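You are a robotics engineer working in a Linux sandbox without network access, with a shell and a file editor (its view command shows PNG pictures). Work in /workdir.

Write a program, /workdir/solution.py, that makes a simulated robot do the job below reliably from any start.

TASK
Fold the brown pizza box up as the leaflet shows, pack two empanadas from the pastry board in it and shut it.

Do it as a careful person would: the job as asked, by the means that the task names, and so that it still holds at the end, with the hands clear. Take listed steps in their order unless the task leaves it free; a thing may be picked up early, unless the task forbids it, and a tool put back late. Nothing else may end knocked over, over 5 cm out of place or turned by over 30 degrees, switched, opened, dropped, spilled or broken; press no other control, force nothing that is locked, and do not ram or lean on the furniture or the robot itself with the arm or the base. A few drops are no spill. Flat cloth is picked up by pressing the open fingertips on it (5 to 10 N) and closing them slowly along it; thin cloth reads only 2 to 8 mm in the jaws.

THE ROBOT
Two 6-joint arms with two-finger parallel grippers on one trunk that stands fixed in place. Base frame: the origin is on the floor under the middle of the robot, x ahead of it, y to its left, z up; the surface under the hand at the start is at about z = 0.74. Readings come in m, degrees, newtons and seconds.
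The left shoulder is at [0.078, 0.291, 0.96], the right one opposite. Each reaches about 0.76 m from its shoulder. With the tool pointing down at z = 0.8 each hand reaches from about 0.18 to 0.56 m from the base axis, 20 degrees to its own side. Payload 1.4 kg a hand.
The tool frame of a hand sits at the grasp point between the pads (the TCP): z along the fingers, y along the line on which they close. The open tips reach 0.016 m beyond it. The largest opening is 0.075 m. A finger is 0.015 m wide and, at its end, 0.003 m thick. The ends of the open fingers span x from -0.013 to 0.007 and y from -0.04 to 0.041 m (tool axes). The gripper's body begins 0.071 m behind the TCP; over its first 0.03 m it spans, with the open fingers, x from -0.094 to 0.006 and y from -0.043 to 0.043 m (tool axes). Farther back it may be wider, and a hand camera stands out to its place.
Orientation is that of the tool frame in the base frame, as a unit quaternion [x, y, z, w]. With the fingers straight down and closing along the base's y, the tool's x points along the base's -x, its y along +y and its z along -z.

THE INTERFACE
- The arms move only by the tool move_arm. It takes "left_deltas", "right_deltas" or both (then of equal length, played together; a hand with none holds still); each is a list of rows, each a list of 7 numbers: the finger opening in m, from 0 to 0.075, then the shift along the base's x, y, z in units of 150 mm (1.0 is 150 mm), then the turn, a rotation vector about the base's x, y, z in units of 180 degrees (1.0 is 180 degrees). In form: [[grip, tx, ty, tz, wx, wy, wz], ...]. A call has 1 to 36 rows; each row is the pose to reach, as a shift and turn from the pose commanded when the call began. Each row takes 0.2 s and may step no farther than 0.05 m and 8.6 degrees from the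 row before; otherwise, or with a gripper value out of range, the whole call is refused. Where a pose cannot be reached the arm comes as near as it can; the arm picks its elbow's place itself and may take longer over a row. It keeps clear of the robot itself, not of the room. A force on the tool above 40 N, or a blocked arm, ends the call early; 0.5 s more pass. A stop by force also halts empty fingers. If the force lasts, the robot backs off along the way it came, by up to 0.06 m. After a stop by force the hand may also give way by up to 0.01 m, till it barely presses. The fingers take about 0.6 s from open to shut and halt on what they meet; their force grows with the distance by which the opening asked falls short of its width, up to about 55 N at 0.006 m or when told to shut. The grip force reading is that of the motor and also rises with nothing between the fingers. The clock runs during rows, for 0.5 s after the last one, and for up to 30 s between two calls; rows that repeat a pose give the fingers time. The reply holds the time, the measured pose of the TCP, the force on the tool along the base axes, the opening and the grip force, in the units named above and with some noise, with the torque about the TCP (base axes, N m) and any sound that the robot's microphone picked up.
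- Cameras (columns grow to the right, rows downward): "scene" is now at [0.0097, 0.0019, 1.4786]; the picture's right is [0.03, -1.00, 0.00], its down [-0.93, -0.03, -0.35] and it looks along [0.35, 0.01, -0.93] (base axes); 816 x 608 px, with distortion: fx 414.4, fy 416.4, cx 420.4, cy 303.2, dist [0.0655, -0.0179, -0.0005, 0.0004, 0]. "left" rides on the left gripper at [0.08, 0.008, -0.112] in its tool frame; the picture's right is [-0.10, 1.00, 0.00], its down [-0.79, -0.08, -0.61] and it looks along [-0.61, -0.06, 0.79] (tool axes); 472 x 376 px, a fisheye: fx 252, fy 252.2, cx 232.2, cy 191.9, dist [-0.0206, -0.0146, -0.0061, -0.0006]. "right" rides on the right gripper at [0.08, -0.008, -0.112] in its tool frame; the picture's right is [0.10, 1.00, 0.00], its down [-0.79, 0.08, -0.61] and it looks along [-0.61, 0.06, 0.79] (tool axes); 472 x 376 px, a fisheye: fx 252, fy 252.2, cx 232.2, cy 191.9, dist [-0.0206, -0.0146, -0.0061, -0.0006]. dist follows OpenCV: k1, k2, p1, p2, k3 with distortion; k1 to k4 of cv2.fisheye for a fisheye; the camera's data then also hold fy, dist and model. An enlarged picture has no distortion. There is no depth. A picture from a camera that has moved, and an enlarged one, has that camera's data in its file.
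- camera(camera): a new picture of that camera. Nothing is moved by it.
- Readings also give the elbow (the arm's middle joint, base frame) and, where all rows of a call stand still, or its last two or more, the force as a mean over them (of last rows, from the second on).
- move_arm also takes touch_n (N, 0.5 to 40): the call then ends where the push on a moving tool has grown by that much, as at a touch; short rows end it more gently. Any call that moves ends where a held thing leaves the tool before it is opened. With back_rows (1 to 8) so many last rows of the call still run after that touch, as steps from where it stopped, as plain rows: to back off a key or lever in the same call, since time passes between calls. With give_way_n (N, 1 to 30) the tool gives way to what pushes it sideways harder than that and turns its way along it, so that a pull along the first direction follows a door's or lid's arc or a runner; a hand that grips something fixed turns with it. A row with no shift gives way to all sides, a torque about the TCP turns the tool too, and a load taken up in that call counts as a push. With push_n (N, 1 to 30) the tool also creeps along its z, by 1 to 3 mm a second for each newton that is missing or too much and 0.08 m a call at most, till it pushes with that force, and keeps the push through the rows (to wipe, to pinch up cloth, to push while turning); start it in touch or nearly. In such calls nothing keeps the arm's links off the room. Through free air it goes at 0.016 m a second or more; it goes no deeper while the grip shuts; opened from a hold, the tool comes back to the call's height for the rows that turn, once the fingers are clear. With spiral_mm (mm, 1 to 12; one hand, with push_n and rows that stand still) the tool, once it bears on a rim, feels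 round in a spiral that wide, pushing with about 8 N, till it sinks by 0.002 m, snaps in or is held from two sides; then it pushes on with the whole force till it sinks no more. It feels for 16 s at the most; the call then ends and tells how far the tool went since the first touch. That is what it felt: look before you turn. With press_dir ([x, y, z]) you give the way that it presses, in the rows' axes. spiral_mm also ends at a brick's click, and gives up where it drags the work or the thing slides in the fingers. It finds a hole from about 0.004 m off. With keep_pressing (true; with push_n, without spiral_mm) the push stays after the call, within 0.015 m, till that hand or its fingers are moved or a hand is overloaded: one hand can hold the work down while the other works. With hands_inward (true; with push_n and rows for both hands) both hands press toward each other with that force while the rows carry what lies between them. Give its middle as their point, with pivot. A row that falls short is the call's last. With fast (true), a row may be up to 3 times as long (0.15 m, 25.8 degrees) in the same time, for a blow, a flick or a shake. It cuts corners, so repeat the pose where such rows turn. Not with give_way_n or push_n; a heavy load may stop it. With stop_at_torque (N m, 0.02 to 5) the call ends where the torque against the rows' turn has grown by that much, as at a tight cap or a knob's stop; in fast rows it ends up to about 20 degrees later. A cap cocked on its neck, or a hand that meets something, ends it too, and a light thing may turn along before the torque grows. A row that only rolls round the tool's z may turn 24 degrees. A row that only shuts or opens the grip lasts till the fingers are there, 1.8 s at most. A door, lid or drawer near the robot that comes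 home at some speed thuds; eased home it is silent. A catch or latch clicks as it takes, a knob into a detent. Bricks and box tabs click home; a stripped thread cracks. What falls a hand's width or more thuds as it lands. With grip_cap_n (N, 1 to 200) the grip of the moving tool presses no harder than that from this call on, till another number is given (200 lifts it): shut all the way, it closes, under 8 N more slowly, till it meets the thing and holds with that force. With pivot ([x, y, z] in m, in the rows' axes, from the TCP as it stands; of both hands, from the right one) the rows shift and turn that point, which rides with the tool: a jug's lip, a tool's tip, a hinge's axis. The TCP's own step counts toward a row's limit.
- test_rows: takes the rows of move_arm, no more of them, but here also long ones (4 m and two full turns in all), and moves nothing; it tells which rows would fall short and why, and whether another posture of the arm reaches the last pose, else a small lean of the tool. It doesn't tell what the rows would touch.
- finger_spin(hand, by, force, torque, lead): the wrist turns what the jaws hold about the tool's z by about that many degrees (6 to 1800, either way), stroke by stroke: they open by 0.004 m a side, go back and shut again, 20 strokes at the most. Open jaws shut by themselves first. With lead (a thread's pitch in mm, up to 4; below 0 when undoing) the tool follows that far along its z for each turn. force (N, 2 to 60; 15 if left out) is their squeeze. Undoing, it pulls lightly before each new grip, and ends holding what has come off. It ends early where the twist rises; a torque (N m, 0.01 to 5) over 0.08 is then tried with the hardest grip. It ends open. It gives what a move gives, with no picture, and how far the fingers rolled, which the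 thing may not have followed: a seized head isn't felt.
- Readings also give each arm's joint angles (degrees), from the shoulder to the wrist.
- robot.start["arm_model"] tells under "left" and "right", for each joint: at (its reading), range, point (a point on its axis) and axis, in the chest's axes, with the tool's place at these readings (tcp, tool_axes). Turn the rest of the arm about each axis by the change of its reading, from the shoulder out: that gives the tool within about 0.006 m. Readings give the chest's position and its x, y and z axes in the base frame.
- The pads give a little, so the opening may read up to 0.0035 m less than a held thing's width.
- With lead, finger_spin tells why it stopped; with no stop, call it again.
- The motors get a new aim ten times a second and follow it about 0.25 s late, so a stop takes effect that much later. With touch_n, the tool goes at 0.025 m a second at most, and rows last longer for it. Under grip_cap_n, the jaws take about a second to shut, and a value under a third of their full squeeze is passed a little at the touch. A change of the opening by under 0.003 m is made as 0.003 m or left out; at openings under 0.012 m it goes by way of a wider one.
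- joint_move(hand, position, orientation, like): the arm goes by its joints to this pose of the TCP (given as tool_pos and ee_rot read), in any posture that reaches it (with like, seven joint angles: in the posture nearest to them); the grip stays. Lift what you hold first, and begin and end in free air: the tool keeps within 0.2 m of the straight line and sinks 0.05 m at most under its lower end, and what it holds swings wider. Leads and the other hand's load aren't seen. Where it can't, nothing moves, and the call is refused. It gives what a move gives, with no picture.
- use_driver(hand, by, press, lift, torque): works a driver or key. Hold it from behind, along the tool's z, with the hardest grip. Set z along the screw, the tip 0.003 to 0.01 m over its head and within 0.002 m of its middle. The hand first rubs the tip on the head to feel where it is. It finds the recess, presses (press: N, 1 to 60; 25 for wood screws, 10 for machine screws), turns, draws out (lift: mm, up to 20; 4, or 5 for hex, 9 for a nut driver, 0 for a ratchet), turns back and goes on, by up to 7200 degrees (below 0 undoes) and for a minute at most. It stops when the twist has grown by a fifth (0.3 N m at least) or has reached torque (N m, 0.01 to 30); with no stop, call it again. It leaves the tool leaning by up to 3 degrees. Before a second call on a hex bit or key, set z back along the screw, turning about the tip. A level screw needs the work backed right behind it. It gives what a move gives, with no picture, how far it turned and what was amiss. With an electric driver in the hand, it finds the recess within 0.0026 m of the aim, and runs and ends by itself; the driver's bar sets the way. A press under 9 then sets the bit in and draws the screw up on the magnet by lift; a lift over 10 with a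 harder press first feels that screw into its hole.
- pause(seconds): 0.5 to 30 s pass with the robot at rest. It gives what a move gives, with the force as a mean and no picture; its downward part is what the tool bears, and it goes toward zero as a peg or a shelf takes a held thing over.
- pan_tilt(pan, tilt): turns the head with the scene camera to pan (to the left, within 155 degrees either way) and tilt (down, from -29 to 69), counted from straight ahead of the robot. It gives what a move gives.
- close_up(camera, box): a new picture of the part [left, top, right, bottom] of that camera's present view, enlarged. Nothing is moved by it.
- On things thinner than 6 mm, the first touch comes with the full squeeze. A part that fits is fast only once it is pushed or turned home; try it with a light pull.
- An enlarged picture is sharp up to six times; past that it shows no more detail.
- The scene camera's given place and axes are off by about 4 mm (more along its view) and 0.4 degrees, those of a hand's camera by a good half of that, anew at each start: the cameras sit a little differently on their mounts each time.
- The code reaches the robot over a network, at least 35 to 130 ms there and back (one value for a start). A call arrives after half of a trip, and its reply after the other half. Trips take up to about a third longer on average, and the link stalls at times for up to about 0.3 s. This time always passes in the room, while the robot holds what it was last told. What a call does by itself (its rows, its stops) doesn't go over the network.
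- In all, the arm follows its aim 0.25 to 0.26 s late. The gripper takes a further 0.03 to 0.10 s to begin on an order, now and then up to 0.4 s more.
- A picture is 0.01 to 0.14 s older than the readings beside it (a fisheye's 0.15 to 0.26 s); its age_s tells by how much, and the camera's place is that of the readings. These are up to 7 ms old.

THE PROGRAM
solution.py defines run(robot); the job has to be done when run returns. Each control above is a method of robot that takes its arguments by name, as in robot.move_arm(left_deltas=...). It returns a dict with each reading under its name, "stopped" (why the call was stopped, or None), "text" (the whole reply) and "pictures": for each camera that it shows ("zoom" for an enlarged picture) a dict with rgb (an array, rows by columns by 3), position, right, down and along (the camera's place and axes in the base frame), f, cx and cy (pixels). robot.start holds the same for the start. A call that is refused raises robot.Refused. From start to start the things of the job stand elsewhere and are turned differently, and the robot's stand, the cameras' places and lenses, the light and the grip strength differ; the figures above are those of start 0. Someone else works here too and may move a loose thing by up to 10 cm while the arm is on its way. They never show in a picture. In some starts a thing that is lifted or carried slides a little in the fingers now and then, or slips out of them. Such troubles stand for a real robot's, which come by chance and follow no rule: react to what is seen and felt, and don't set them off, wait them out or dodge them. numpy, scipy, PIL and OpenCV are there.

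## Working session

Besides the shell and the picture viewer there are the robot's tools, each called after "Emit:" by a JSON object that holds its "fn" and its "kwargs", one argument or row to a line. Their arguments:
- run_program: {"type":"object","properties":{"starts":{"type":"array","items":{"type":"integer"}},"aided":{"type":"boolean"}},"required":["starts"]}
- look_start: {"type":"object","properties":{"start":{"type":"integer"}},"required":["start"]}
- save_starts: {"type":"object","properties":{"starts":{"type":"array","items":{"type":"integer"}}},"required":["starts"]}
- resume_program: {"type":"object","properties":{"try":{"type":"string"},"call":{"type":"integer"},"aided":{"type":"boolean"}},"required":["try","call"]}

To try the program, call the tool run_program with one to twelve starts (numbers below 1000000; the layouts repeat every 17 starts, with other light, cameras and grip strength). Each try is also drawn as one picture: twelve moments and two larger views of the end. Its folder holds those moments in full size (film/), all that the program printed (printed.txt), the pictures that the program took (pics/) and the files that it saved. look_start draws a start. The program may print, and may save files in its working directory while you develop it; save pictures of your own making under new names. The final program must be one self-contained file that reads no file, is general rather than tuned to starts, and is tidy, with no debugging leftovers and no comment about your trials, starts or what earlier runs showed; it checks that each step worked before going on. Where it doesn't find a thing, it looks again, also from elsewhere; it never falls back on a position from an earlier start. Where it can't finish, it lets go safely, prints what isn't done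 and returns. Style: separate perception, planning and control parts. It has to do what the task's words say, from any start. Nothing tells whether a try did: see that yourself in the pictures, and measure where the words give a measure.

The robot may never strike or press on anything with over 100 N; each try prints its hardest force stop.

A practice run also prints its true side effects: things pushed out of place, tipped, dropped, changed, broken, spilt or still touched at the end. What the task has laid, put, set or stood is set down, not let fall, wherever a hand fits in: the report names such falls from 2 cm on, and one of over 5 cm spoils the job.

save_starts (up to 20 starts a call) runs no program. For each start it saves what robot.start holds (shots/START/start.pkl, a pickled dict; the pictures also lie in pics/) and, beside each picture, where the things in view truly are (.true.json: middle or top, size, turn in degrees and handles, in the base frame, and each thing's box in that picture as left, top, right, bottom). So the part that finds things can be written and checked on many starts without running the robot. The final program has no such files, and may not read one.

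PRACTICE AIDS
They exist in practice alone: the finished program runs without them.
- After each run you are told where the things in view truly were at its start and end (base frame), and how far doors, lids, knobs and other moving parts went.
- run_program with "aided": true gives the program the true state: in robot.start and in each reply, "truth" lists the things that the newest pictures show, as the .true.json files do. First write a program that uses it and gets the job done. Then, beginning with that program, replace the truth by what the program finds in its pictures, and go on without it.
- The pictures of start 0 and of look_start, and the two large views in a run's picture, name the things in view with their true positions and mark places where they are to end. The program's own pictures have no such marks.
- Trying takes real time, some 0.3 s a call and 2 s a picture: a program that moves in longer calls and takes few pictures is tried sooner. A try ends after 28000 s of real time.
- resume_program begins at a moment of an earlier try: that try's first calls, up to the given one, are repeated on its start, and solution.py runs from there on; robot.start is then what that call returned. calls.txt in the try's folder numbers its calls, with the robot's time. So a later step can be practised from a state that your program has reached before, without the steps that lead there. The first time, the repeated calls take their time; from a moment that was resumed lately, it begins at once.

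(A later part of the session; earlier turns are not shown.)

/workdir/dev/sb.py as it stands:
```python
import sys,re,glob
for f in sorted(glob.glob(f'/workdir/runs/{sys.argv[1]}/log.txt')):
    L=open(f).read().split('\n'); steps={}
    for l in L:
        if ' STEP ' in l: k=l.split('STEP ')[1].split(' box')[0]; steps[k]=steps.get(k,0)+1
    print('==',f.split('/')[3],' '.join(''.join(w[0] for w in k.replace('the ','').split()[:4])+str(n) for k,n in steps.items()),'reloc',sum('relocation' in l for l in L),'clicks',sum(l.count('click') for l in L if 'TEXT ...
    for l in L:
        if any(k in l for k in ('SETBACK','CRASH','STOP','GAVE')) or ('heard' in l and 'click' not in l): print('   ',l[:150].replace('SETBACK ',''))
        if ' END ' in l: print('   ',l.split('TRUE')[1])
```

```bash
cd /workdir; python3 dev/sb.py '121*' | cut -c1-220
```

```text
== 121_start154 rfs2 rns2 fnbe1 fnfe1 ffbe1 fffe1 sns1 ffwo2 blfw4 blnw3 blfu5 cbw1 pte3 sl1 reloc 3 clicks 2
    859 1098s STOP stopped in row 6 (right hand): the held thing left the tool; the commanded pose is now the measured one
    859 1098s pack two empanadas the empanada slipped
     BW=87 FBE=89 FFE=90 FS=90 FW=91 FL=86 W=89 IW=97 L=93 NBE=89 NFE=90 NS=90 NW=91 WT=82 |371,116,-6
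== 121_start155 rfs2 rns4 fnbe1 fnfe1 ffbe1 fffe1 sfs1 sns1 ffwo3 blfw4 blnw3 blfu3 cbw1 pte2 sl1 reloc 4 clicks 2
    231 322s STOP stopped in row 6 (left hand): the force on the tool passed its limit at 40 N (the readings are from after the stop); the commanded pose 
    231 322s raise the near side stopped in row 6 (left hand): the force on the tool passed its limit at 40 N (the readings are from after the sto
    258 354s STOP stopped in row 6 (left hand): the force on the tool passed its limit at 40 N (the readings are from after the stop); the commanded pose 
    258 354s raise the near side stopped in row 6 (left hand): the force on the tool passed its limit at 40 N (the readings are from after the sto
     BW=88 FBE=90 FFE=90 FS=90 FW=93 FL=84 W=89 IW=95 L=95 NBE=89 NFE=90 NS=90 NW=91 WT=85 |399,72,-9
== 121_start156 rfs2 rns2 fnbe1 fnfe1 ffbe1 fffe1 sns1 ffwo2 blfw4 blnw3 blfu3 cbw1 pte2 sl1 reloc 4 clicks 2
     BW=88 FBE=89 FFE=90 FS=90 FW=89 FL=85 W=89 IW=98 L=95 NBE=89 NFE=90 NS=90 NW=91 WT=82 |378,89,-8
== 121_start157 rfs2 rns3 fnbe1 fnfe1 ffbe1 fffe1 sfs1 sns2 ffwo3 blfw3 blnw5 blfu3 cbw1 pte2 sl1 reloc 3 clicks 2
    450 585s straighten the near side left hand would fall short: row 19, 20, 21, 22, 23, 24, 25, 26, 27, 28 (row 19: the arm would meet the other
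     BW=87 FBE=89 FFE=90 FS=90 FW=88 FL=84 W=89 IW=88 L=95 NBE=89 NFE=90 NS=90 NW=91 WT=91 |403,61,-3
== 121_start158 rfs2 rns2 fnbe1 fnfe1 ffbe1 fffe1 sns1 ffwo2 blfw4 blnw3 blfu3 cbw1 pte4 sl1 reloc 6 clicks 2
    555 733s STOP stopped in row 4 (right hand): the held thing left the tool; the commanded pose is now the measured one
     BW=88 FBE=90 FFE=90 FS=90 FW=94 FL=85 W=89 IW=99 L=94 NBE=89 NFE=90 NS=90 NW=90 WT=80 |453,83,-7
== 121_start159 rfs2 rns2 fnbe1 fnfe1 ffbe1 fffe1 sfs1 sns1 ffwo2 blfw3 blnw3 blfu3 cbw1 pte2 sl1 reloc 6 clicks 2
     BW=87 FBE=90 FFE=90 FS=90 FW=90 FL=84 W=89 IW=92 L=95 NBE=90 NFE=90 NS=90 NW=90 WT=87 |451,87,-9
== 121_start160 rfs2 rns2 fnbe1 fnfe1 ffbe1 fffe1 sfs1 sns1 ffwo2 blfw3 blnw3 blfu3 cbw1 pte10 reloc 5 clicks 2
    861 1096s STOP stopped in row 8 (right hand): the held thing left the tool; the commanded pose is now the measured one
    861 1096s pack two empanadas the empanada slipped
    884 1119s STOP stopped in row 10 (right hand): the held thing left the tool; the commanded pose is now the measured one
    886 1122s pack two empanadas the empanada is not well in the fingers
    903 1144s pack two empanadas the empanada is not well in the fingers
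    924 1167s pack two empanadas the empanada is not well in the fingers
    945 1192s pack two empanadas the empanada is not well in the fingers
    962 1214s pack two empanadas the empanada is not well in the fingers
    979 1235s pack two empanadas the empanada is not well in the fingers
    1004 1262s pack two empanadas the empanada is not well in the fingers
    1029 1289s pack two empanadas the empanada is not well in the fingers
     BW=34 FBE=83 FFE=90 FS=89 FW=90 FL=38 W=89 IW=97 NBE=89 NFE=90 NS=89 NW=91 WT=82 |408,98,-9
== 121_start161 rfs3 rns2 fnbe1 fnfe1 ffbe1 fffe1 sfs1 sns1 ffwo2 blfw4 blnw3 blfu3 cbw1 pte2 sl1 reloc 4 clicks 2
    594 733s STOP stopped in row 6 (left hand): the arm was blocked (hand on something outside); the commanded pose is now the measured one
    594 733s bend the lid's far wing up stopped in row 6 (left hand): the arm was blocked (hand on something outside); the commanded pose is now t
     BW=89 FBE=89 FFE=90 FS=90 FW=92 FL=85 W=89 IW=96 L=94 NBE=89 NFE=90 NS=90 NW=90 WT=84 |447,90,-9
== 121_start162 rfs2 rns2 fnbe1 fnfe1 ffbe1 fffe1 sfs1 sns1 ffwo2 blfw3 blnw5 blfu3 cbw1 pte2 sl1 reloc 4 clicks 2
    601 793s bend the lid's near wing up left hand would fall short: row 2, 3, 4, 5, 6 (row 2: the arm would meet the robot's body; short by 0.004
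     BW=88 FBE=90 FFE=90 FS=90 FW=91 FL=85 W=89 IW=93 L=95 NBE=89 NFE=90 NS=90 NW=91 WT=86 |405,125,-11
== 121_start163 rfs2 rns2 fnbe1 fnfe1 ffbe1 fffe1 sfs1 sns1 ffwo2 blfw3 blnw3 blfu3 cbw1 pte2 sl1 reloc 6 clicks 2
     BW=88 FBE=89 FFE=90 FS=90 FW=89 FL=85 W=89 IW=96 L=95 NBE=89 NFE=90 NS=90 NW=91 WT=83 |381,32,-10
== 121_start164 rfs2 rns4 fnbe1 fnfe1 ffbe1 fffe1 sfs1 ffwo3 blfw4 blnw3 blfu4 cbw1 pte2 sl1 reloc 5 clicks 2
    263 296s raise the near side the side does not go over
    324 459s raise the near side the hands cannot reach
    679 885s STOP stopped in row 6 (left hand): the force on the tool passed its limit at 40 N (the readings are from after the stop); the commanded pose 
    679 885s bend the lid's far wing up stopped in row 6 (left hand): the force on the tool passed its limit at 40 N (the readings are from after 
     BW=88 FBE=90 FFE=90 FS=90 FW=91 FL=85 W=89 IW=98 L=95 NBE=90 NFE=90 NS=90 NW=88 WT=81 |358,74,-12
== 121_start170 rfs4 rns2 fnbe1 fnfe1 ffbe1 fffe1 sfs1 sns1 ffwo2 blfw4 blnw3 blfu3 cbw1 pte2 sl1 reloc 5 clicks 2
    184 279s STOP stopped in row 11 (right hand): the arm was blocked (hand on something outside); the commanded pose is now the measured one
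    184 279s raise the far side stopped in row 11 (right hand): the arm was blocked (hand on something outside); the commanded pose is now the mea
     BW=88 FBE=91 FFE=90 FS=90 FW=90 FL=85 W=89 IW=96 L=95 NBE=89 NFE=90 NS=90 NW=90 WT=83 |390,90,-8
```

```bash
cd /workdir && wc -l src/*.py && grep -n "" runs/121_start160/log.txt | tail -130 | cut -c1-260
```

```text
   204 src/a_base.py
   467 src/b_perception.py
   150 src/c_kinematics.py
   308 src/d_control.py
   136 src/d_eyes.py
   818 src/e_strokes.py
   191 src/f_planning.py
   565 src/g_job.py
  2839 total
338:791 1016s    RaiseLid l tip [-76.  223.4  17.4] goal [-77 223  16] F [0 0 0] R1 o3 NW=92 |405,91,-10
339:793 1018s    RaiseLid l tip [-76.  185.4  92.3] goal [-77 185  93] F [0 0 1] R7 o3 BW=29 L=6 |406,91,-10
340:795 1020s    RaiseLid l tip [-76.7 105.  136.3] goal [-77 106 138] F [0 0 1] R11 o3 BW=68 FBE=88 L=3 NW=90 |406,91,-10
341:797 1022s    RaiseLid l tip [-76.7  49.3 137.1] goal [-77  39 136] F [ 0 -1  1] R12 o3 BW=91 FBE=90 FL=38 L=1 NBE=90 |406,91,-10
342:799 1024s    RaiseLid l tip [-77.1 141.9 126.6] goal [-77 145 125] F [0 0 0] R6 o3 BW=51 FBE=86 L=5 NBE=89 NW=91 |406,91,-10
343:801 1027s    RaiseLid l tip [-77.8 141.2 126.2] goal [-77 145 125] F [0 0 0] R1 o36 BW=35 FBE=83 |406,91,-10
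344:803 1029s    RaiseLid l tip [-73.9 144.2 208.6] goal [-77 145 205] F [0 0 0] R3 o36 NW=91 |406,91,-10
345:810 1040s LOOK [407.4  90.1  -9.4] BW:35/35 L:0/-0 err[ 1.4 -0.9  0.6]
346:810 1040s STEP pack two empanadas box [407.4  90.1  -9.4] BW=35 FBE=88 FFE=88 FS=90 FW=93 FL=47 W=90 IW=110 NBE=88 NFE=88 NS=90 NW=90 WT=79 TRUE BW=35 FBE=83 FFE=90 FS=88 FW=90 FL=38 W=89 IW=97 NBE=89 NFE=90 NS=89 NW=91 WT=82 |406,91,-10
347:810 1040s strokes (Fetch(right, 276, [  2.5 -23.9]),)
348:813 1045s empanadas [(([ 372., -177.]), (754.0), 98)] TRUE [(([ 460., -152.,  769.]), 113), (([ 371., -180.,  769.]), 101)]
349:813 1045s strokes (Fetch(right, 278, [  3.3 -23.8]),)
350:815 1047s    Fetch r tip [   8.5 -268.3   52.3] goal [   9 -269   53] F [0 0 0] R4 o75 g0.0  |406,91,-10
351:819 1050s    Fetch r tip [   8.4 -269.7   17. ] goal [   9 -269   17] F [0 0 0] R4 o75 g0.1  |406,91,-10
352:821 1054s    Fetch r tip [   9.3 -269.4   17.1] goal [   9 -269   17] F [0 0 0] R4 o45 g1.8  |406,91,-10
353:823 1056s    Fetch r tip [   5.9 -271.1   60.4] goal [   9 -269   65] F [0 0 0] R5 o45 g2.6  |406,91,-10
354:825 1059s    Fetch r tip [32.3  1.5 59. ] goal [32  5 65] F [0 0 0] R16 o45 g2.1  |406,91,-10
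355:826 1059s GLANCE RIGHT [407.   89.5  -9.8]  err[ 1.  -1.5  0.2]
356:828 1061s    Place r tip [30.7  1.7  7. ] goal [32  5 11] F [0 0 0] R2 o45 g2.4  |406,91,-10
357:836 1067s    Place r tip [30.2  3.8  2.8] goal [32  5  6] F [0 0 0] R3 o55 g0.0  |406,91,-10
358:838 1069s    Place r tip [31.   4.5 67.3] goal [32  5 68] F [0 0 0] R5 o55 g0.0  |406,91,-10
359:843 1075s LOOK [407.6  90.4  -9.4]  err[ 1.6 -0.6  0.6]
360:844 1075s empanadas [(([ 463., -152.]), (754.0), 108), (([440.7,  87. ]), (743.0), 82)] TRUE [(([437.,  86., 758.]), 82), (([ 460., -152.,  769.]), 113)]
361:844 1075s STEP pack two empanadas box [407.6  90.4  -9.4] BW=35 FBE=88 FFE=88 FS=90 FW=93 FL=47 W=90 IW=110 NBE=88 NFE=88 NS=90 NW=90 WT=79 TRUE BW=35 FBE=83 FFE=90 FS=88 FW=90 FL=38 W=89 IW=97 NBE=89 NFE=90 NS=89 NW=91 WT=82 |406,91,-10
362:844 1075s strokes (Fetch(right, 288, [  7.4 -22.8]),)
363:847 1081s empanadas [(([ 461. , -147.5]), (754.0), 110)] TRUE [(([437.,  86., 758.]), 82), (([ 460., -152.,  769.]), 113)]
364:847 1081s strokes (Fetch(right, 290, [  8.2 -22.6]),)
365:849 1082s    Fetch r tip [  93.5 -224.8   56.4] goal [  92 -226   53] F [0 0 0] R3 o75 g0.2  |406,91,-10
366:853 1085s    Fetch r tip [  92.6 -225.1   17.4] goal [  92 -226   17] F [0 0 0] R1 o75 g0.0  |406,91,-10
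367:857 1091s    Fetch r tip [  90.5 -226.    16.1] goal [  92 -226   17] F [0 0 0] R3 o45 g2.4  |406,91,-10
368:859 1093s    Fetch r tip [  90.4 -225.2   61.7] goal [  92 -226   65] F [0 0 0] R4 o45 g2.5  |406,91,-10
369:861 1096s STOP stopped in row 8 (right hand): the held thing left the tool; the commanded pose is now the measured one
370:861 1096s    Fetch r tip [  6.6 -66.9  63.6] goal [  7 -67  64] F [0 0 0] R1 o18 g0.1  |406,93,-10
371:861 1096s SETBACK pack two empanadas the empanada slipped
372:863 1098s PIN right [1.3 1.5 3. ]
373:866 1103s PIN left [ 0.1  0.  -0. ]
374:868 1104s LOOK [407.7  92.1  -9.2]  err[ 1.7 -0.9  0.8]
375:869 1104s empanadas [(([392., -38.]), (754.0), 74), (([440.7,  88.1]), (743.0), 82)] TRUE [(([437.,  87., 758.]), 82), (([395., -40., 755.]), 75)]
376:869 1104s STEP pack two empanadas box [407.7  92.1  -9.2] BW=35 FBE=88 FFE=88 FS=90 FW=93 FL=47 W=90 IW=110 NBE=88 NFE=88 NS=90 NW=90 WT=79 TRUE BW=34 FBE=83 FFE=90 FS=88 FW=90 FL=38 W=89 IW=97 NBE=89 NFE=90 NS=89 NW=91 WT=82 |406,93,-10
377:869 1104s strokes (Fetch(right, 254, [ -6.6 -23.1]),)
378:872 1108s empanadas [(([395.5, -49. ]), (754.0), 76)] TRUE [(([437.,  87., 758.]), 82), (([395., -40., 755.]), 75)]
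379:872 1108s strokes (Fetch(right, 256, [ -5.8 -23.3]),)
380:874 1110s    Fetch r tip [  11.2 -142.6   55.2] goal [  11 -141   53] F [0 0 0] R4 o75 g0.1  |406,93,-10
381:878 1112s    Fetch r tip [  12.  -140.3   19.5] goal [  11 -141   17] F [0 0 0] R3 o75 g0.1  |406,93,-10
382:884 1119s STOP stopped in row 10 (right hand): the held thing left the tool; the commanded pose is now the measured one
383:884 1119s    Fetch r tip [  11.3 -138.3   22.3] goal [  11 -138   22] F [0 0 0] R1 o14 g0.3  |406,94,-10
384:886 1122s    Fetch r tip [   9.6 -141.6   80.1] goal [  11 -141   82] F [0 0 0] R5 o75 g0.1  |406,94,-10
385:886 1122s SETBACK pack two empanadas the empanada is not well in the fingers
386:886 1122s PIN right [-0.9 -0.1 -1.9]
387:889 1127s PIN left [0.1 0.  0. ]
388:891 1127s LOOK [408.  93.  -9.]  err[ 2. -1.  1.]
389:892 1127s empanadas [(([394. , -34.5]), (754.0), 76), (([439.7,  88.1]), (743.0), 82)] TRUE [(([437.,  88., 758.]), 82), (([397., -35., 755.]), 72)]
390:892 1127s STEP pack two empanadas box [408.  93.  -9.] BW=35 FBE=88 FFE=88 FS=90 FW=93 FL=47 W=90 IW=110 NBE=88 NFE=88 NS=90 NW=90 WT=79 TRUE BW=34 FBE=83 FFE=90 FS=88 FW=90 FL=38 W=89 IW=97 NBE=89 NFE=90 NS=89 NW=91 WT=82 |406,94,-10
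391:892 1127s strokes (Fetch(right, 256, [ -7.7 -31. ]),)
392:895 1132s empanadas [(([395., -50.]), (754.0), 74)] TRUE [(([437.,  88., 758.]), 82), (([397., -35., 755.]), 72)]
393:895 1132s strokes (Fetch(right, 254, [ -8.8 -30.8]),)
394:897 1133s    Fetch r tip [   9.1 -143.7   53.7] goal [   9 -143   53] F [0 0 0] R3 o75 g0.0  |406,94,-10
395:899 1135s    Fetch r tip [  10.1 -143.5   16.8] goal [   9 -143   17] F [0 0 0] R4 o75 g0.1  |406,94,-10
396:901 1141s    Fetch r tip [  10.9 -142.9   16.7] goal [   9 -143   17] F [0 0 0] R3 o32 g3.5  |406,94,-9
397:903 1144s    Fetch r tip [  10.5 -143.3   81.9] goal [   9 -143   82] F [0 0 0] R5 o75 g0.0  |406,94,-9
398:903 1144s SETBACK pack two empanadas the empanada is not well in the fingers
399:906 1147s LOOK [408.   93.3  -9. ]  err[ 2.  -0.7  0. ]
400:907 1147s empanadas [(([391., -33.]), (754.0), 72), (([440.7,  88.1]), (743.0), 82)] TRUE [(([437.,  88., 758.]), 82), (([396., -34., 755.]), 71)]
401:907 1147s STEP pack two empanadas box [408.   93.3  -9. ] BW=35 FBE=88 FFE=88 FS=90 FW=93 FL=47 W=90 IW=110 NBE=88 NFE=88 NS=90 NW=90 WT=79 TRUE BW=34 FBE=83 FFE=90 FS=88 FW=90 FL=38 W=89 IW=97 NBE=89 NFE=90 NS=89 NW=91 WT=82 |406,94,-9
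402:907 1147s strokes (Fetch(right, 252, [ -4.3 -13.3]),)
403:910 1152s empanadas [(([396.5, -41.5]), (754.0), 70)] TRUE [(([437.,  88., 758.]), 82), (([396., -34., 755.]), 71)]
404:910 1152s strokes (Fetch(right, 250, [ -8.2 -22.6]),)
405:912 1154s    Fetch r tip [   8.2 -136.8   52.7] goal [  10 -135   53] F [0 0 0] R9 o75 g0.2  |406,94,-9
406:916 1156s    Fetch r tip [   9.2 -134.5   18.1] goal [  10 -135   17] F [0 0 0] R4 o75 g0.1  |406,94,-9
407:922 1164s    Fetch r tip [   9.  -135.9   16.6] goal [  10 -135   17] F [0 0 0] R7 o30 g14.4  |406,95,-9
408:924 1167s    Fetch r tip [  10.  -135.3   82.2] goal [  10 -135   82] F [0 0 0] R4 o75 g0.1  |407,95,-9
409:924 1167s SETBACK pack two empanadas the empanada is not well in the fingers
410:927 1171s LOOK [408.1  94.2  -8.8]  err[ 1.1 -0.8  0.2]
411:928 1171s empanadas [(([392.5, -32. ]), (754.0), 72), (([440.7,  90.1]), (743.0), 82)] TRUE [(([437.,  89., 758.]), 83), (([395., -32., 755.]), 69)]
412:928 1171s STEP pack two empanadas box [408.1  94.2  -8.8] BW=35 FBE=88 FFE=88 FS=90 FW=93 FL=47 W=90 IW=110 NBE=88 NFE=88 NS=90 NW=90 WT=79 TRUE BW=34 FBE=83 FFE=90 FS=88 FW=90 FL=38 W=89 IW=97 NBE=89 NFE=90 NS=89 NW=91 WT=82 |407,95,-9
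413:928 1171s strokes (Fetch(right, 252, [ -4.3 -13.3]),)
414:931 1175s empanadas [(([395. , -40.5]), (754.0), 70)] TRUE [(([437.,  89., 758.]), 83), (([395., -32., 755.]), 69)]
415:931 1175s strokes (Fetch(right, 250, [-10.9 -30.1]),)
416:933 1177s    Fetch r tip [   9.1 -134.1   55.1] goal [   8 -135   53] F [0 0 0] R8 o75 g0.1  |407,95,-9
417:937 1180s    Fetch r tip [   6.4 -135.4   15.2] goal [   8 -135   17] F [0 0 0] R4 o75 g0.1  |407,95,-9
418:943 1189s    Fetch r tip [  13.2 -132.    28.1] goal [   8 -135   17] F [0 0 0] R2 o0 g0.0  |407,96,-9
419:945 1192s    Fetch r tip [  10.  -135.1   82.5] goal [   8 -135   82] F [0 0 0] R5 o75 g0.1  |407,96,-9
420:945 1192s SETBACK pack two empanadas the empanada is not well in the fingers
421:948 1196s LOOK [408.8  95.1  -8.5]  err[ 1.8 -0.9  0.5]
422:949 1196s empanadas [(([399.5, -30. ]), (754.0), 64), (([441.7,  91.1]), (743.0), 82)] TRUE [(([438.,  90., 758.]), 83), (([403., -32., 755.]), 68)]
423:949 1196s STEP pack two empanadas box [408.8  95.1  -8.5] BW=35 FBE=88 FFE=88 FS=90 FW=93 FL=47 W=90 IW=110 NBE=88 NFE=88 NS=90 NW=90 WT=79 TRUE BW=34 FBE=83 FFE=90 FS=88 FW=90 FL=38 W=89 IW=97 NBE=89 NFE=90 NS=89 NW=91 WT=82 |407,96,-9
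424:949 1196s strokes (Fetch(right, 244, [-14.  -28.8]),)
425:952 1200s empanadas [(([400.5, -45.5]), (754.0), 68)] TRUE [(([438.,  90., 758.]), 83), (([403., -32., 755.]), 68)]
426:952 1200s strokes (Fetch(right, 248, [ -5.2 -13. ]),)
427:954 1202s    Fetch r tip [  13.6 -138.7   53.8] goal [  13 -140   53] F [0 0 0] R10 o75 g0.0  |407,96,-9
428:958 1205s    Fetch r tip [  13.5 -140.1   17.6] goal [  13 -140   17] F [0 0 0] R4 o75 g0.1  |407,96,-9
429:960 1211s    Fetch r tip [  14.  -140.7   16.7] goal [  13 -140   17] F [0 0 0] R4 o32 g2.6  |407,97,-9
430:962 1214s    Fetch r tip [  13.8 -141.4   82.7] goal [  13 -140   82] F [0 0 0] R4 o74 g0.0  |407,97,-9
431:962 1214s SETBACK pack two empanadas the empanada is not well in the fingers
432:965 1218s LOOK [408.8  95.6  -8.4]  err[ 1.8 -1.4  0.6]
433:966 1218s empanadas [(([399., -29.]), (754.0), 66), (([441.7,  91.1]), (743.0), 82)] TRUE [(([438.,  90., 758.]), 83), (([403., -32., 755.]), 67)]
434:966 1218s STEP pack two empanadas box [408.8  95.6  -8.4] BW=35 FBE=88 FFE=88 FS=90 FW=93 FL=47 W=90 IW=110 NBE=88 NFE=88 NS=90 NW=90 WT=79 TRUE BW=34 FBE=83 FFE=90 FS=89 FW=90 FL=38 W=89 IW=97 NBE=89 NFE=90 NS=89 NW=91 WT=82 |407,97,-9
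435:966 1218s strokes (Fetch(right, 246, [-13.  -29.2]),)
436:969 1222s empanadas [(([401. , -42.5]), (754.0), 66)] TRUE [(([438.,  90., 758.]), 83), (([403., -32., 755.]), 67)]
437:969 1222s strokes (Fetch(right, 246, [-13.  -29.2]),)
438:971 1224s    Fetch r tip [  12.3 -135.7   54.4] goal [  12 -138   53] F [0 0 0] R3 o75 g0.0  |407,97,-9
439:975 1226s    Fetch r tip [  12.1 -137.8   17.1] goal [  12 -138   17] F [0 0 0] R4 o75 g0.0  |407,97,-9
440:977 1232s    Fetch r tip [  13.2 -137.1   16.9] goal [  12 -138   17] F [0 0 0] R4 o32 g4.7  |407,97,-9
441:979 1235s    Fetch r tip [  11.9 -137.8   82.5] goal [  12 -138   82] F [0 0 0] R5 o75 g0.1  |407,97,-9
442:979 1235s SETBACK pack two empanadas the empanada is not well in the fingers
443:982 1238s LOOK [409.   96.1  -8.4]  err[ 2.  -0.9  0.6]
444:983 1238s empanadas [(([396., -31.]), (754.0), 68), (([441.7,  91.1]), (743.0), 82)] TRUE [(([438.,  91., 758.]), 83), (([402., -30., 755.]), 66)]
445:983 1238s STEP pack two empanadas box [409.   96.1  -8.4] BW=35 FBE=88 FFE=88 FS=90 FW=93 FL=47 W=90 IW=110 NBE=88 NFE=88 NS=90 NW=90 WT=79 TRUE BW=34 FBE=83 FFE=90 FS=89 FW=90 FL=38 W=89 IW=97 NBE=89 NFE=90 NS=89 NW=91 WT=82 |407,97,-9
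446:983 1238s strokes (Fetch(right, 248, [ -9.  -22.3]),)
447:986 1243s empanadas [(([404. , -37.5]), (754.0), 66)] TRUE [(([438.,  91., 758.]), 83), (([402., -30., 755.]), 66)]
448:986 1243s strokes (Fetch(right, 246, [ -9.8 -21.9]),)
449:988 1244s    Fetch r tip [  12.7 -135.5   50.8] goal [  15 -133   53] F [0 0 0] R3 o75 g0.0  |407,97,-9
450:996 1249s    Fetch r tip [  16.5 -131.3   18.5] goal [  15 -133   17] F [0 0 0] R3 o75 g0.0  |407,97,-9
451:1002 1259s    Fetch r tip [  16.1 -131.5   28. ] goal [  15 -133   17] F [0 0 0] R2 o0 g11.6  |407,97,-9
452:1004 1262s    Fetch r tip [  13.5 -135.6   79.9] goal [  15 -133   82] F [0 0 0] R4 o75 g0.1  |407,97,-9
453:1004 1262s SETBACK pack two empanadas the empanada is not well in the fingers
454:1007 1265s LOOK [409.   96.1  -8.4]  err[ 2.  -0.9  0.6]
455:1008 1265s empanadas [(([406.5, -32. ]), (754.0), 70), (([441.7,  92.1]), (743.0), 82)] TRUE [(([438.,  91., 758.]), 83), (([410., -31., 755.]), 65)]
456:1008 1265s STEP pack two empanadas box [409.   96.1  -8.4] BW=35 FBE=88 FFE=88 FS=90 FW=93 FL=47 W=90 IW=110 NBE=88 NFE=88 NS=90 NW=90 WT=79 TRUE BW=34 FBE=83 FFE=90 FS=89 FW=90 FL=38 W=89 IW=97 NBE=89 NFE=90 NS=89 NW=91 WT=82 |407,97,-9
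457:1008 1265s strokes (Fetch(right, 250, [-13.8 -20.5]),)
458:1011 1270s empanadas [(([406.5, -43.5]), (754.0), 66)] TRUE [(([438.,  91., 758.]), 83), (([410., -31., 755.]), 65)]
459:1011 1270s strokes (Fetch(right, 246, [-15.2 -19.5]),)
460:1013 1272s    Fetch r tip [  19.  -135.8   59.3] goal [  18 -138   55] F [0 0 0] R4 o75 g0.1  |407,97,-9
461:1021 1276s    Fetch r tip [  20.2 -138.6   20.1] goal [  18 -138   19] F [0 0 0] R3 o75 g0.0  |407,97,-9
462:1027 1286s    Fetch r tip [  20.4 -134.6   27.4] goal [  18 -138   19] F [0 0 0] R4 o0 g0.1 BW=34 |408,98,-9
463:1029 1289s    Fetch r tip [  17.6 -137.5   84.2] goal [  18 -138   84] F [0 0 0] R5 o75 g0.0  |408,98,-9
464:1029 1289s SETBACK pack two empanadas the empanada is not well in the fingers
465:1032 1292s LOOK [409.3  96.8  -8.2]  err[ 1.3 -1.2  0.8]
466:1033 1292s empanadas [(([412., -27.]), (754.0), 58), (([441.7,  92.1]), (743.0), 82)] TRUE [(([438.,  91., 758.]), 83), (([414., -30., 755.]), 62)]
467:1033 1292s END TRUE BW=34 FBE=83 FFE=90 FS=89 FW=90 FL=38 W=89 IW=97 NBE=89 NFE=90 NS=89 NW=91 WT=82 |408,98,-9
```

```bash
cd /workdir && grep -n "^class \|^def " src/g_job.py src/e_strokes.py
```

```text
src/g_job.py:7:class Step:
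src/g_job.py:57:def pinches(kind, box, panel, asides, hands=HANDS, leans=(0, 10, -8, 20)):
src/g_job.py:65:class RaiseSide(Step):
src/g_job.py:93:class FoldEar(Step):
src/g_job.py:115:class StraightenSide(Step):
src/g_job.py:133:class CloseFront(Step):
src/g_job.py:162:class BendFlap(Step):
src/g_job.py:195:class CreaseBackWall(Step):
src/g_job.py:210:class Pack(Step):
src/g_job.py:295:class ShutLid(Step):
src/g_job.py:335:def make_steps():
src/g_job.py:343:class Job:
src/g_job.py:558:def run(robot):
src/e_strokes.py:7:def leaning(lean):
src/e_strokes.py:12:class Stroke:
src/e_strokes.py:69:class Peer(Stroke):
src/e_strokes.py:76:class Hold(Stroke):
src/e_strokes.py:92:class Drag(Stroke):
src/e_strokes.py:146:class Tow(Stroke):
src/e_strokes.py:164:class FlapStroke(Stroke):
src/e_strokes.py:187:class Pinch(FlapStroke):
src/e_strokes.py:217:class FirstLift(Pinch):
src/e_strokes.py:253:class Curl(Pinch):
src/e_strokes.py:310:class Sweep(FlapStroke):
src/e_strokes.py:388:class EarFold(Stroke):
src/e_strokes.py:421:class Straighten(FlapStroke):
src/e_strokes.py:437:class FrontWall(Stroke):
src/e_strokes.py:575:class RaiseLid(Stroke):
src/e_strokes.py:604:class SetWing(RaiseLid):
src/e_strokes.py:618:class Carrying(Stroke):
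src/e_strokes.py:629:class Place(Carrying):
src/e_strokes.py:649:class Fetch(Carrying):
src/e_strokes.py:699:class Rake(Fetch):
src/e_strokes.py:718:class LidPush(Stroke):
src/e_strokes.py:774:class Tuck(Stroke):
```

```bash
cd /workdir && sed -n 1,68p src/e_strokes.py && sed -n 618,717p src/e_strokes.py && sed -n 210,294p src/g_job.py
```

```text
# ---------------------------------------------------------------------------------------
# Control: the strokes of one hand
# ---------------------------------------------------------------------------------------

def leaning(lean):
    """The rotation that leans an upright thing's top toward (u, v) by so many degrees."""
    return from_rotvec(np.radians([-lean[1], lean[0], 0]))


class Stroke:
    """What one hand does, held with its camera at a bearing from u and its top leaning toward (u, v).

    `keys` are the poses by which the planner judges it; the hand is brought to `hover` before `run`.
    """

    touches = ()        # the panels that the fingers may meet above their tips
    at_food = False
    clearance = 0.8     # from the other panels

    def __init__(self, hand, box, camera, lean, cost, **details):
        self.hand, self.box, self.camera, self.lean, self.cost = hand, box, camera, np.array(lean, float), cost
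        self.__dict__.update(details)

    @property
    def stance(self):
        return type(self), self.hand, round(self.camera / 20), *np.round(self.lean / 8)

    def hover(self):
        return self.keys()[0]

    def axes(self, tilt=(0, 0)):
        return self.box.axes @ leaning(tilt) @ leaning(self.lean) @ turn(Z, self.camera - 180) @ DOWN

    def tip(self, axes, opening, finger):
        """From the TCP to the end of the finger that lies toward `finger` (u, v), or to between the two."""
        side = 0 if finger is None else np.sign(self.box.axes[:, :2] @ finger @ axes[:, 1])
        return axes @ (TIP + side * opening / 2 * Y)

    def at(self, place, opening=0.0, finger=None, force=(0, 0, 0), rows=0, tilt=(0, 0), grip=None, folds=None,
           torque=(0, 0, 0)):
        """The aim that has that fingertip at a place on the box and pushing with `force`."""
        axes = self.axes(tilt)
        tip, force = self.tip(axes, opening, finger), self.box.axes @ force
        return Aim(self.box.point(place) - tip, axes, opening if grip is None else grip,
                   np.r_[force, cross(tip, force) + self.box.axes @ torque], rows, folds and self.box.folded(folds))

    def bearable(self, bot, wanted, extra=0):
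        """As much of that downward press, and of the extra, as the hand can keep up; it already presses."""
        arm = bot.arms[self.hand]
        return np.clip(LASTING_FORCE - arm.force - arm.aim.wrench[2], wanted - 6, wanted + extra)

    def where(self, bot, finger=None):
        arm = bot.arms[self.hand]
        pose = arm.pose
        return self.box.local(pose.tcp + self.tip(pose.axes, arm.opening, finger))

    def go(self, bot, *aims, **options):
        kept = bot.move({self.hand: aims}, **options)
        note_move(bot, self)
        return kept

    def rise(self, bot, by, **options):
        arm = bot.arms[self.hand]
        self.go(bot, Aim(arm.aim.tcp + arm.headroom(by) * Z, arm.aim.axes, arm.aim.opening), **options)


class Carrying(Stroke):
    """Holds an empanada by its long sides. The lean is toward the camera's side, and to the left of that."""

    CARRY = 62      # just over the walls, so that a slip is only a short fall

    def __init__(self, hand, box, camera, lean, cost, **details):
        super().__init__(hand, box, camera, turn(Z, camera)[:2, :2] @ lean, cost, **details)
        self.grasp = lean
        self.tips_up = 3 + 23 * abs(cos_sin(lean[1])[1])


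class Place(Carrying):
    """Sets the empanada down along the box, at `spot`."""

    def over(self, up, opening, rows=0):
        return self.at((*self.spot, CARD + self.tips_up + up), opening, rows=rows)

    def hover(self):
        return self.over(self.CARRY - CARD, SHUT)

    def keys(self):
        return [self.over(self.CARRY, 56), self.over(0, 56)]

    def run(self, bot):
        if not self.go(bot, self.over(5, SHUT), speed=80):
            raise Setback("the empanada slipped")
        bot.settle(self.hand)
        self.go(bot, self.over(0, SHUT, 2), self.over(0, 56, 5))
        self.go(bot, self.over(self.CARRY, 56), speed=80, cap=NO_CAP)


class Fetch(Carrying):
    """Takes an empanada gently and carries it to where `place` begins; its bearing counts in the room."""

    at_food = True
    WAIST = 35      # fingers that are closer than this have slid up the empanada

    def around(self, up, opening, rows=0):
        axes = leaning(self.lean) @ turn(Z, self.camera - 180) @ DOWN
        return Aim(np.r_[self.empanada.middle, self.empanada.foot + self.tips_up + up] - axes @ TIP, axes, opening,
                   rows=rows)

    @property
    def wide(self):
        return 62 if self.box.holds(self.empanada.middle) else WIDEST

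    def lifted(self):
        return self.around(self.box.origin[2] + self.CARRY - self.empanada.foot, SHUT)

    def keys(self):
        start, end = self.lifted(), self.place.hover()
        rotation = to_rotvec(end.axes @ start.axes.T)
        return [self.around(65, self.wide), self.around(0, self.wide),
                *(Aim(start.tcp + t * (end.tcp - start.tcp), from_rotvec(t * rotation) @ start.axes, 44)
                  for t in (0, 0.2, 0.4, 0.6, 0.8)), *self.place.keys()]

    def holds(self, bot, least=28):
        arm = bot.arms[self.hand]
        return arm.aim.opening == SHUT and least < arm.opening < 62

    def run(self, bot):
        self.go(bot, self.around(36, self.wide))
        bot.settle(self.hand)
        self.go(bot, self.around(0, self.wide), speed=80)
        bot.settle(self.hand, 2)
        self.go(bot, self.around(0, SHUT, 12), cap=3)
        if not self.holds(bot, self.WAIST):
            self.let_go(bot)
            raise Setback("the empanada is not well in the fingers")
        for aim, speed, least in ((self.lifted(), 80, self.WAIST), (self.place.hover(), 120, 28)):
            if not (self.go(bot, aim, speed=speed) and self.holds(bot, least)):
                raise Setback("the empanada slipped")

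    def put_back(self, bot):
        if self.go(bot, self.lifted(), self.around(1, SHUT), speed=100):
            self.let_go(bot)

    def let_go(self, bot):
        self.go(bot, self.around(0, self.wide, 4), self.around(65, self.wide))


class Rake(Fetch):
    """Draws an empanada that lies too far off by `way` toward the camera's side, with two fingers behind it."""

    place = None

    def behind(self, drawn, up):
        aim = self.around(up, 36)
        return replace(aim, tcp=aim.tcp + (drawn - 46) * np.r_[cos_sin(self.camera), 0])

    def keys(self):
        return [self.behind(0, 65), self.behind(0, 2), self.behind(self.way + 20, 2), self.behind(self.way, 4),
                self.behind(self.way, 65)]

    def run(self, bot):
        self.go(bot, self.behind(0, 20))
        bot.settle(self.hand, 2)
        self.go(bot, *self.keys()[1:], speed=50)


class Pack(Step):
    """The first empanada goes to the box's far half, and the second one beside it."""

    what, tries = "pack two empanadas", 10
    GRASPS = tuple(itertools.product((24, 14, 32, 4), (0, -6, 6)))
    loose, inside = (), ()      # the empanadas that are still to be moved, and those in the box with their u

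    def done(self, job):
        return sum(bool(np.all(np.abs(job.box.local([*e.middle, 0])[:2]) < (58, 30))) for e in job.empanadas) >= 2

    def teams(self, box, grasps=((24, 0), (32, 0))):
        def places(empanada):
            u = -32 if any(u > 0 for e, u in self.inside if e is not empanada) else 32
            return [Place("right", box, camera, grasp, i / 2 + abs(grasp[0] - 24) / 15 + abs(grasp[1]) / 5, spot=(u, 5))
                    for i, camera in enumerate((270, 90)) for grasp in grasps]

        fetches = [Fetch("right", box, camera, place.grasp, empanada=e, place=place,
                         cost=place.cost + 7 * i + abs(wrap(box.yaw + place.camera - camera)) / 150)
                   for i, e in enumerate(self.loose) for camera in (e.yaw + 180, e.yaw) for place in places(e)]
        return [(fetches or places(None),)]

    def choose(self, job):
        """An empanada that lies in the box but in the way of a second one is put right first."""
        box = job.box
        if len(job.empanadas) < 2:
            job.search_empanadas()
        self.inside = [(e, box.local([*e.middle, 0])[0]) for e in job.empanadas if box.holds(e.middle)]
        settled = [e for e, u in self.inside if 18 < abs(u) < 58 and abs(box.local([*e.middle, 0])[1]) < 30
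                   and abs(wrap(2 * (e.yaw - box.yaw - 90))) < 40]
        shoulder = job.bot.arms["right"].chain.base[:2]
        self.loose = sorted((e for e in job.empanadas if e not in settled),
                            key=lambda e: (not box.holds(e.middle), norm(e.middle - shoulder)))
        if not self.loose:
            raise Setback("no empanada is seen")
        return self.plan(job)

    def plan(self, job, camera=None):
        """A fetch, preferably with the camera at about that bearing, or else a stroke that brings an empanada nearer."""
        (fetches,), = self.teams(job.box, self.GRASPS)
        for fetch in fetches:
            fetch.cost += 1.5 * (camera is not None and abs(wrap(fetch.camera - camera)) > 45)
        return (job.planner.choose([(self.weigh(fetches),)])
                or job.planner.choose([(self.weigh(self.rakes(job, self.loose[0])),)]))

    @staticmethod
    def rakes(job, empanada):
        toward, table = job.bot.arms["right"].chain.base[:2] - empanada.middle, job.planner.surroundings
        ways = [way for way in (70, 50, 30) if norm(toward) > 430 + way
                and (way == 30 or table.on_board(empanada.middle + (way + 30) * toward / norm(toward)))]
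        return [Rake("right", job.box, np.degrees(atan2(toward[1], toward[0])), (lean, 0), i + lean / 10,
                     empanada=empanada, way=way) for i, way in enumerate(ways) for lean in (18, 26, 33, 39, 45)]

    def approach(self, job, fetch):
        """Brings the hand over the empanada, and plans anew by what its camera sees there."""
        self.loose = [empanada] = [fetch.empanada]
        for _ in range(3):
            job.travel("right", fetch.hover())
            seen, camera = job.eyes.empanada_under("right", empanada), fetch.camera
            empanada.middle, empanada.yaw = seen.middle, seen.yaw
            if isinstance(fetch, Rake):
                return fetch
            strokes = self.plan(job, camera)
            if not strokes:
                break
            self.chosen = (fetch,) = strokes
            note("strokes", strokes)
            if fetch.place and abs(wrap(fetch.camera - camera)) <= 45:
                return fetch
        raise Setback("the empanada cannot be taken as it lies")

    def perform(self, job, fetch):
        fetch = self.approach(job, fetch)
        try:
            fetch.run(job.bot)
            if fetch.place:
                fetch.place.box = job.glance("right", loaded=True)
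                fetch.place.run(job.bot)
        except Setback:
            if fetch.holds(job.bot):
                fetch.put_back(job.bot)
            raise
        job.park("right")
        job.look(whole=True)
```

```bash
cd /workdir && ls runs/121_start160 | head -60; ls runs/121_start160/pics | tail -60; ls runs/121_start160/film; cat runs/121_start160/printed.txt | tail
```

```text
calls.txt
ck_1008.pkl
ck_149.pkl
ck_171.pkl
ck_220.pkl
ck_242.pkl
ck_295.pkl
ck_322.pkl
ck_349.pkl
ck_376.pkl
ck_420.pkl
ck_439.pkl
ck_458.pkl
ck_500.pkl
ck_559.pkl
ck_581.pkl
ck_605.pkl
ck_629.pkl
ck_670.pkl
ck_690.pkl
ck_718.pkl
ck_741.pkl
ck_761.pkl
ck_779.pkl
ck_810.pkl
ck_844.pkl
ck_869.pkl
ck_892.pkl
ck_907.pkl
ck_928.pkl
ck_949.pkl
ck_966.pkl
ck_983.pkl
film
film.png
log.txt
pics
printed.txt
solution.py
views
763_zoom.json
763_zoom.png
766_left.json
766_left.png
786_zoom.json
786_zoom.png
789_left.json
789_left.png
807_zoom.json
807_zoom.png
810_left.json
810_left.png
825_zoom.json
825_zoom.png
828_right.json
828_right.png
833_left.json
833_left.png
857_zoom.json
857_zoom.png
860_right.json
860_right.png
873_right.json
873_right.png
890_zoom.json
890_zoom.png
891_scene.json
891_scene.png
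894_right.json
894_right.png
915_zoom.json
915_zoom.png
916_scene.json
916_scene.png
919_right.json
919_right.png
938_zoom.json
938_zoom.png
939_scene.json
939_scene.png
942_right.json
942_right.png
953_zoom.json
953_zoom.png
954_scene.json
954_scene.png
957_right.json
957_right.png
974_zoom.json
974_zoom.png
975_scene.json
975_scene.png
978_right.json
978_right.png
995_zoom.json
995_zoom.png
996_scene.json
996_scene.png
999_right.json
999_right.png
00_0s.png
01_56s.png
02_121s.png
03_198s.png
04_312s.png
05_478s.png
06_658s.png
07_809s.png
08_973s.png
09_1128s.png
10_1218s.png
11_1293s.png
Gave up: could not pack two empanadas. Not done: pack two empanadas; shut the lid.
```

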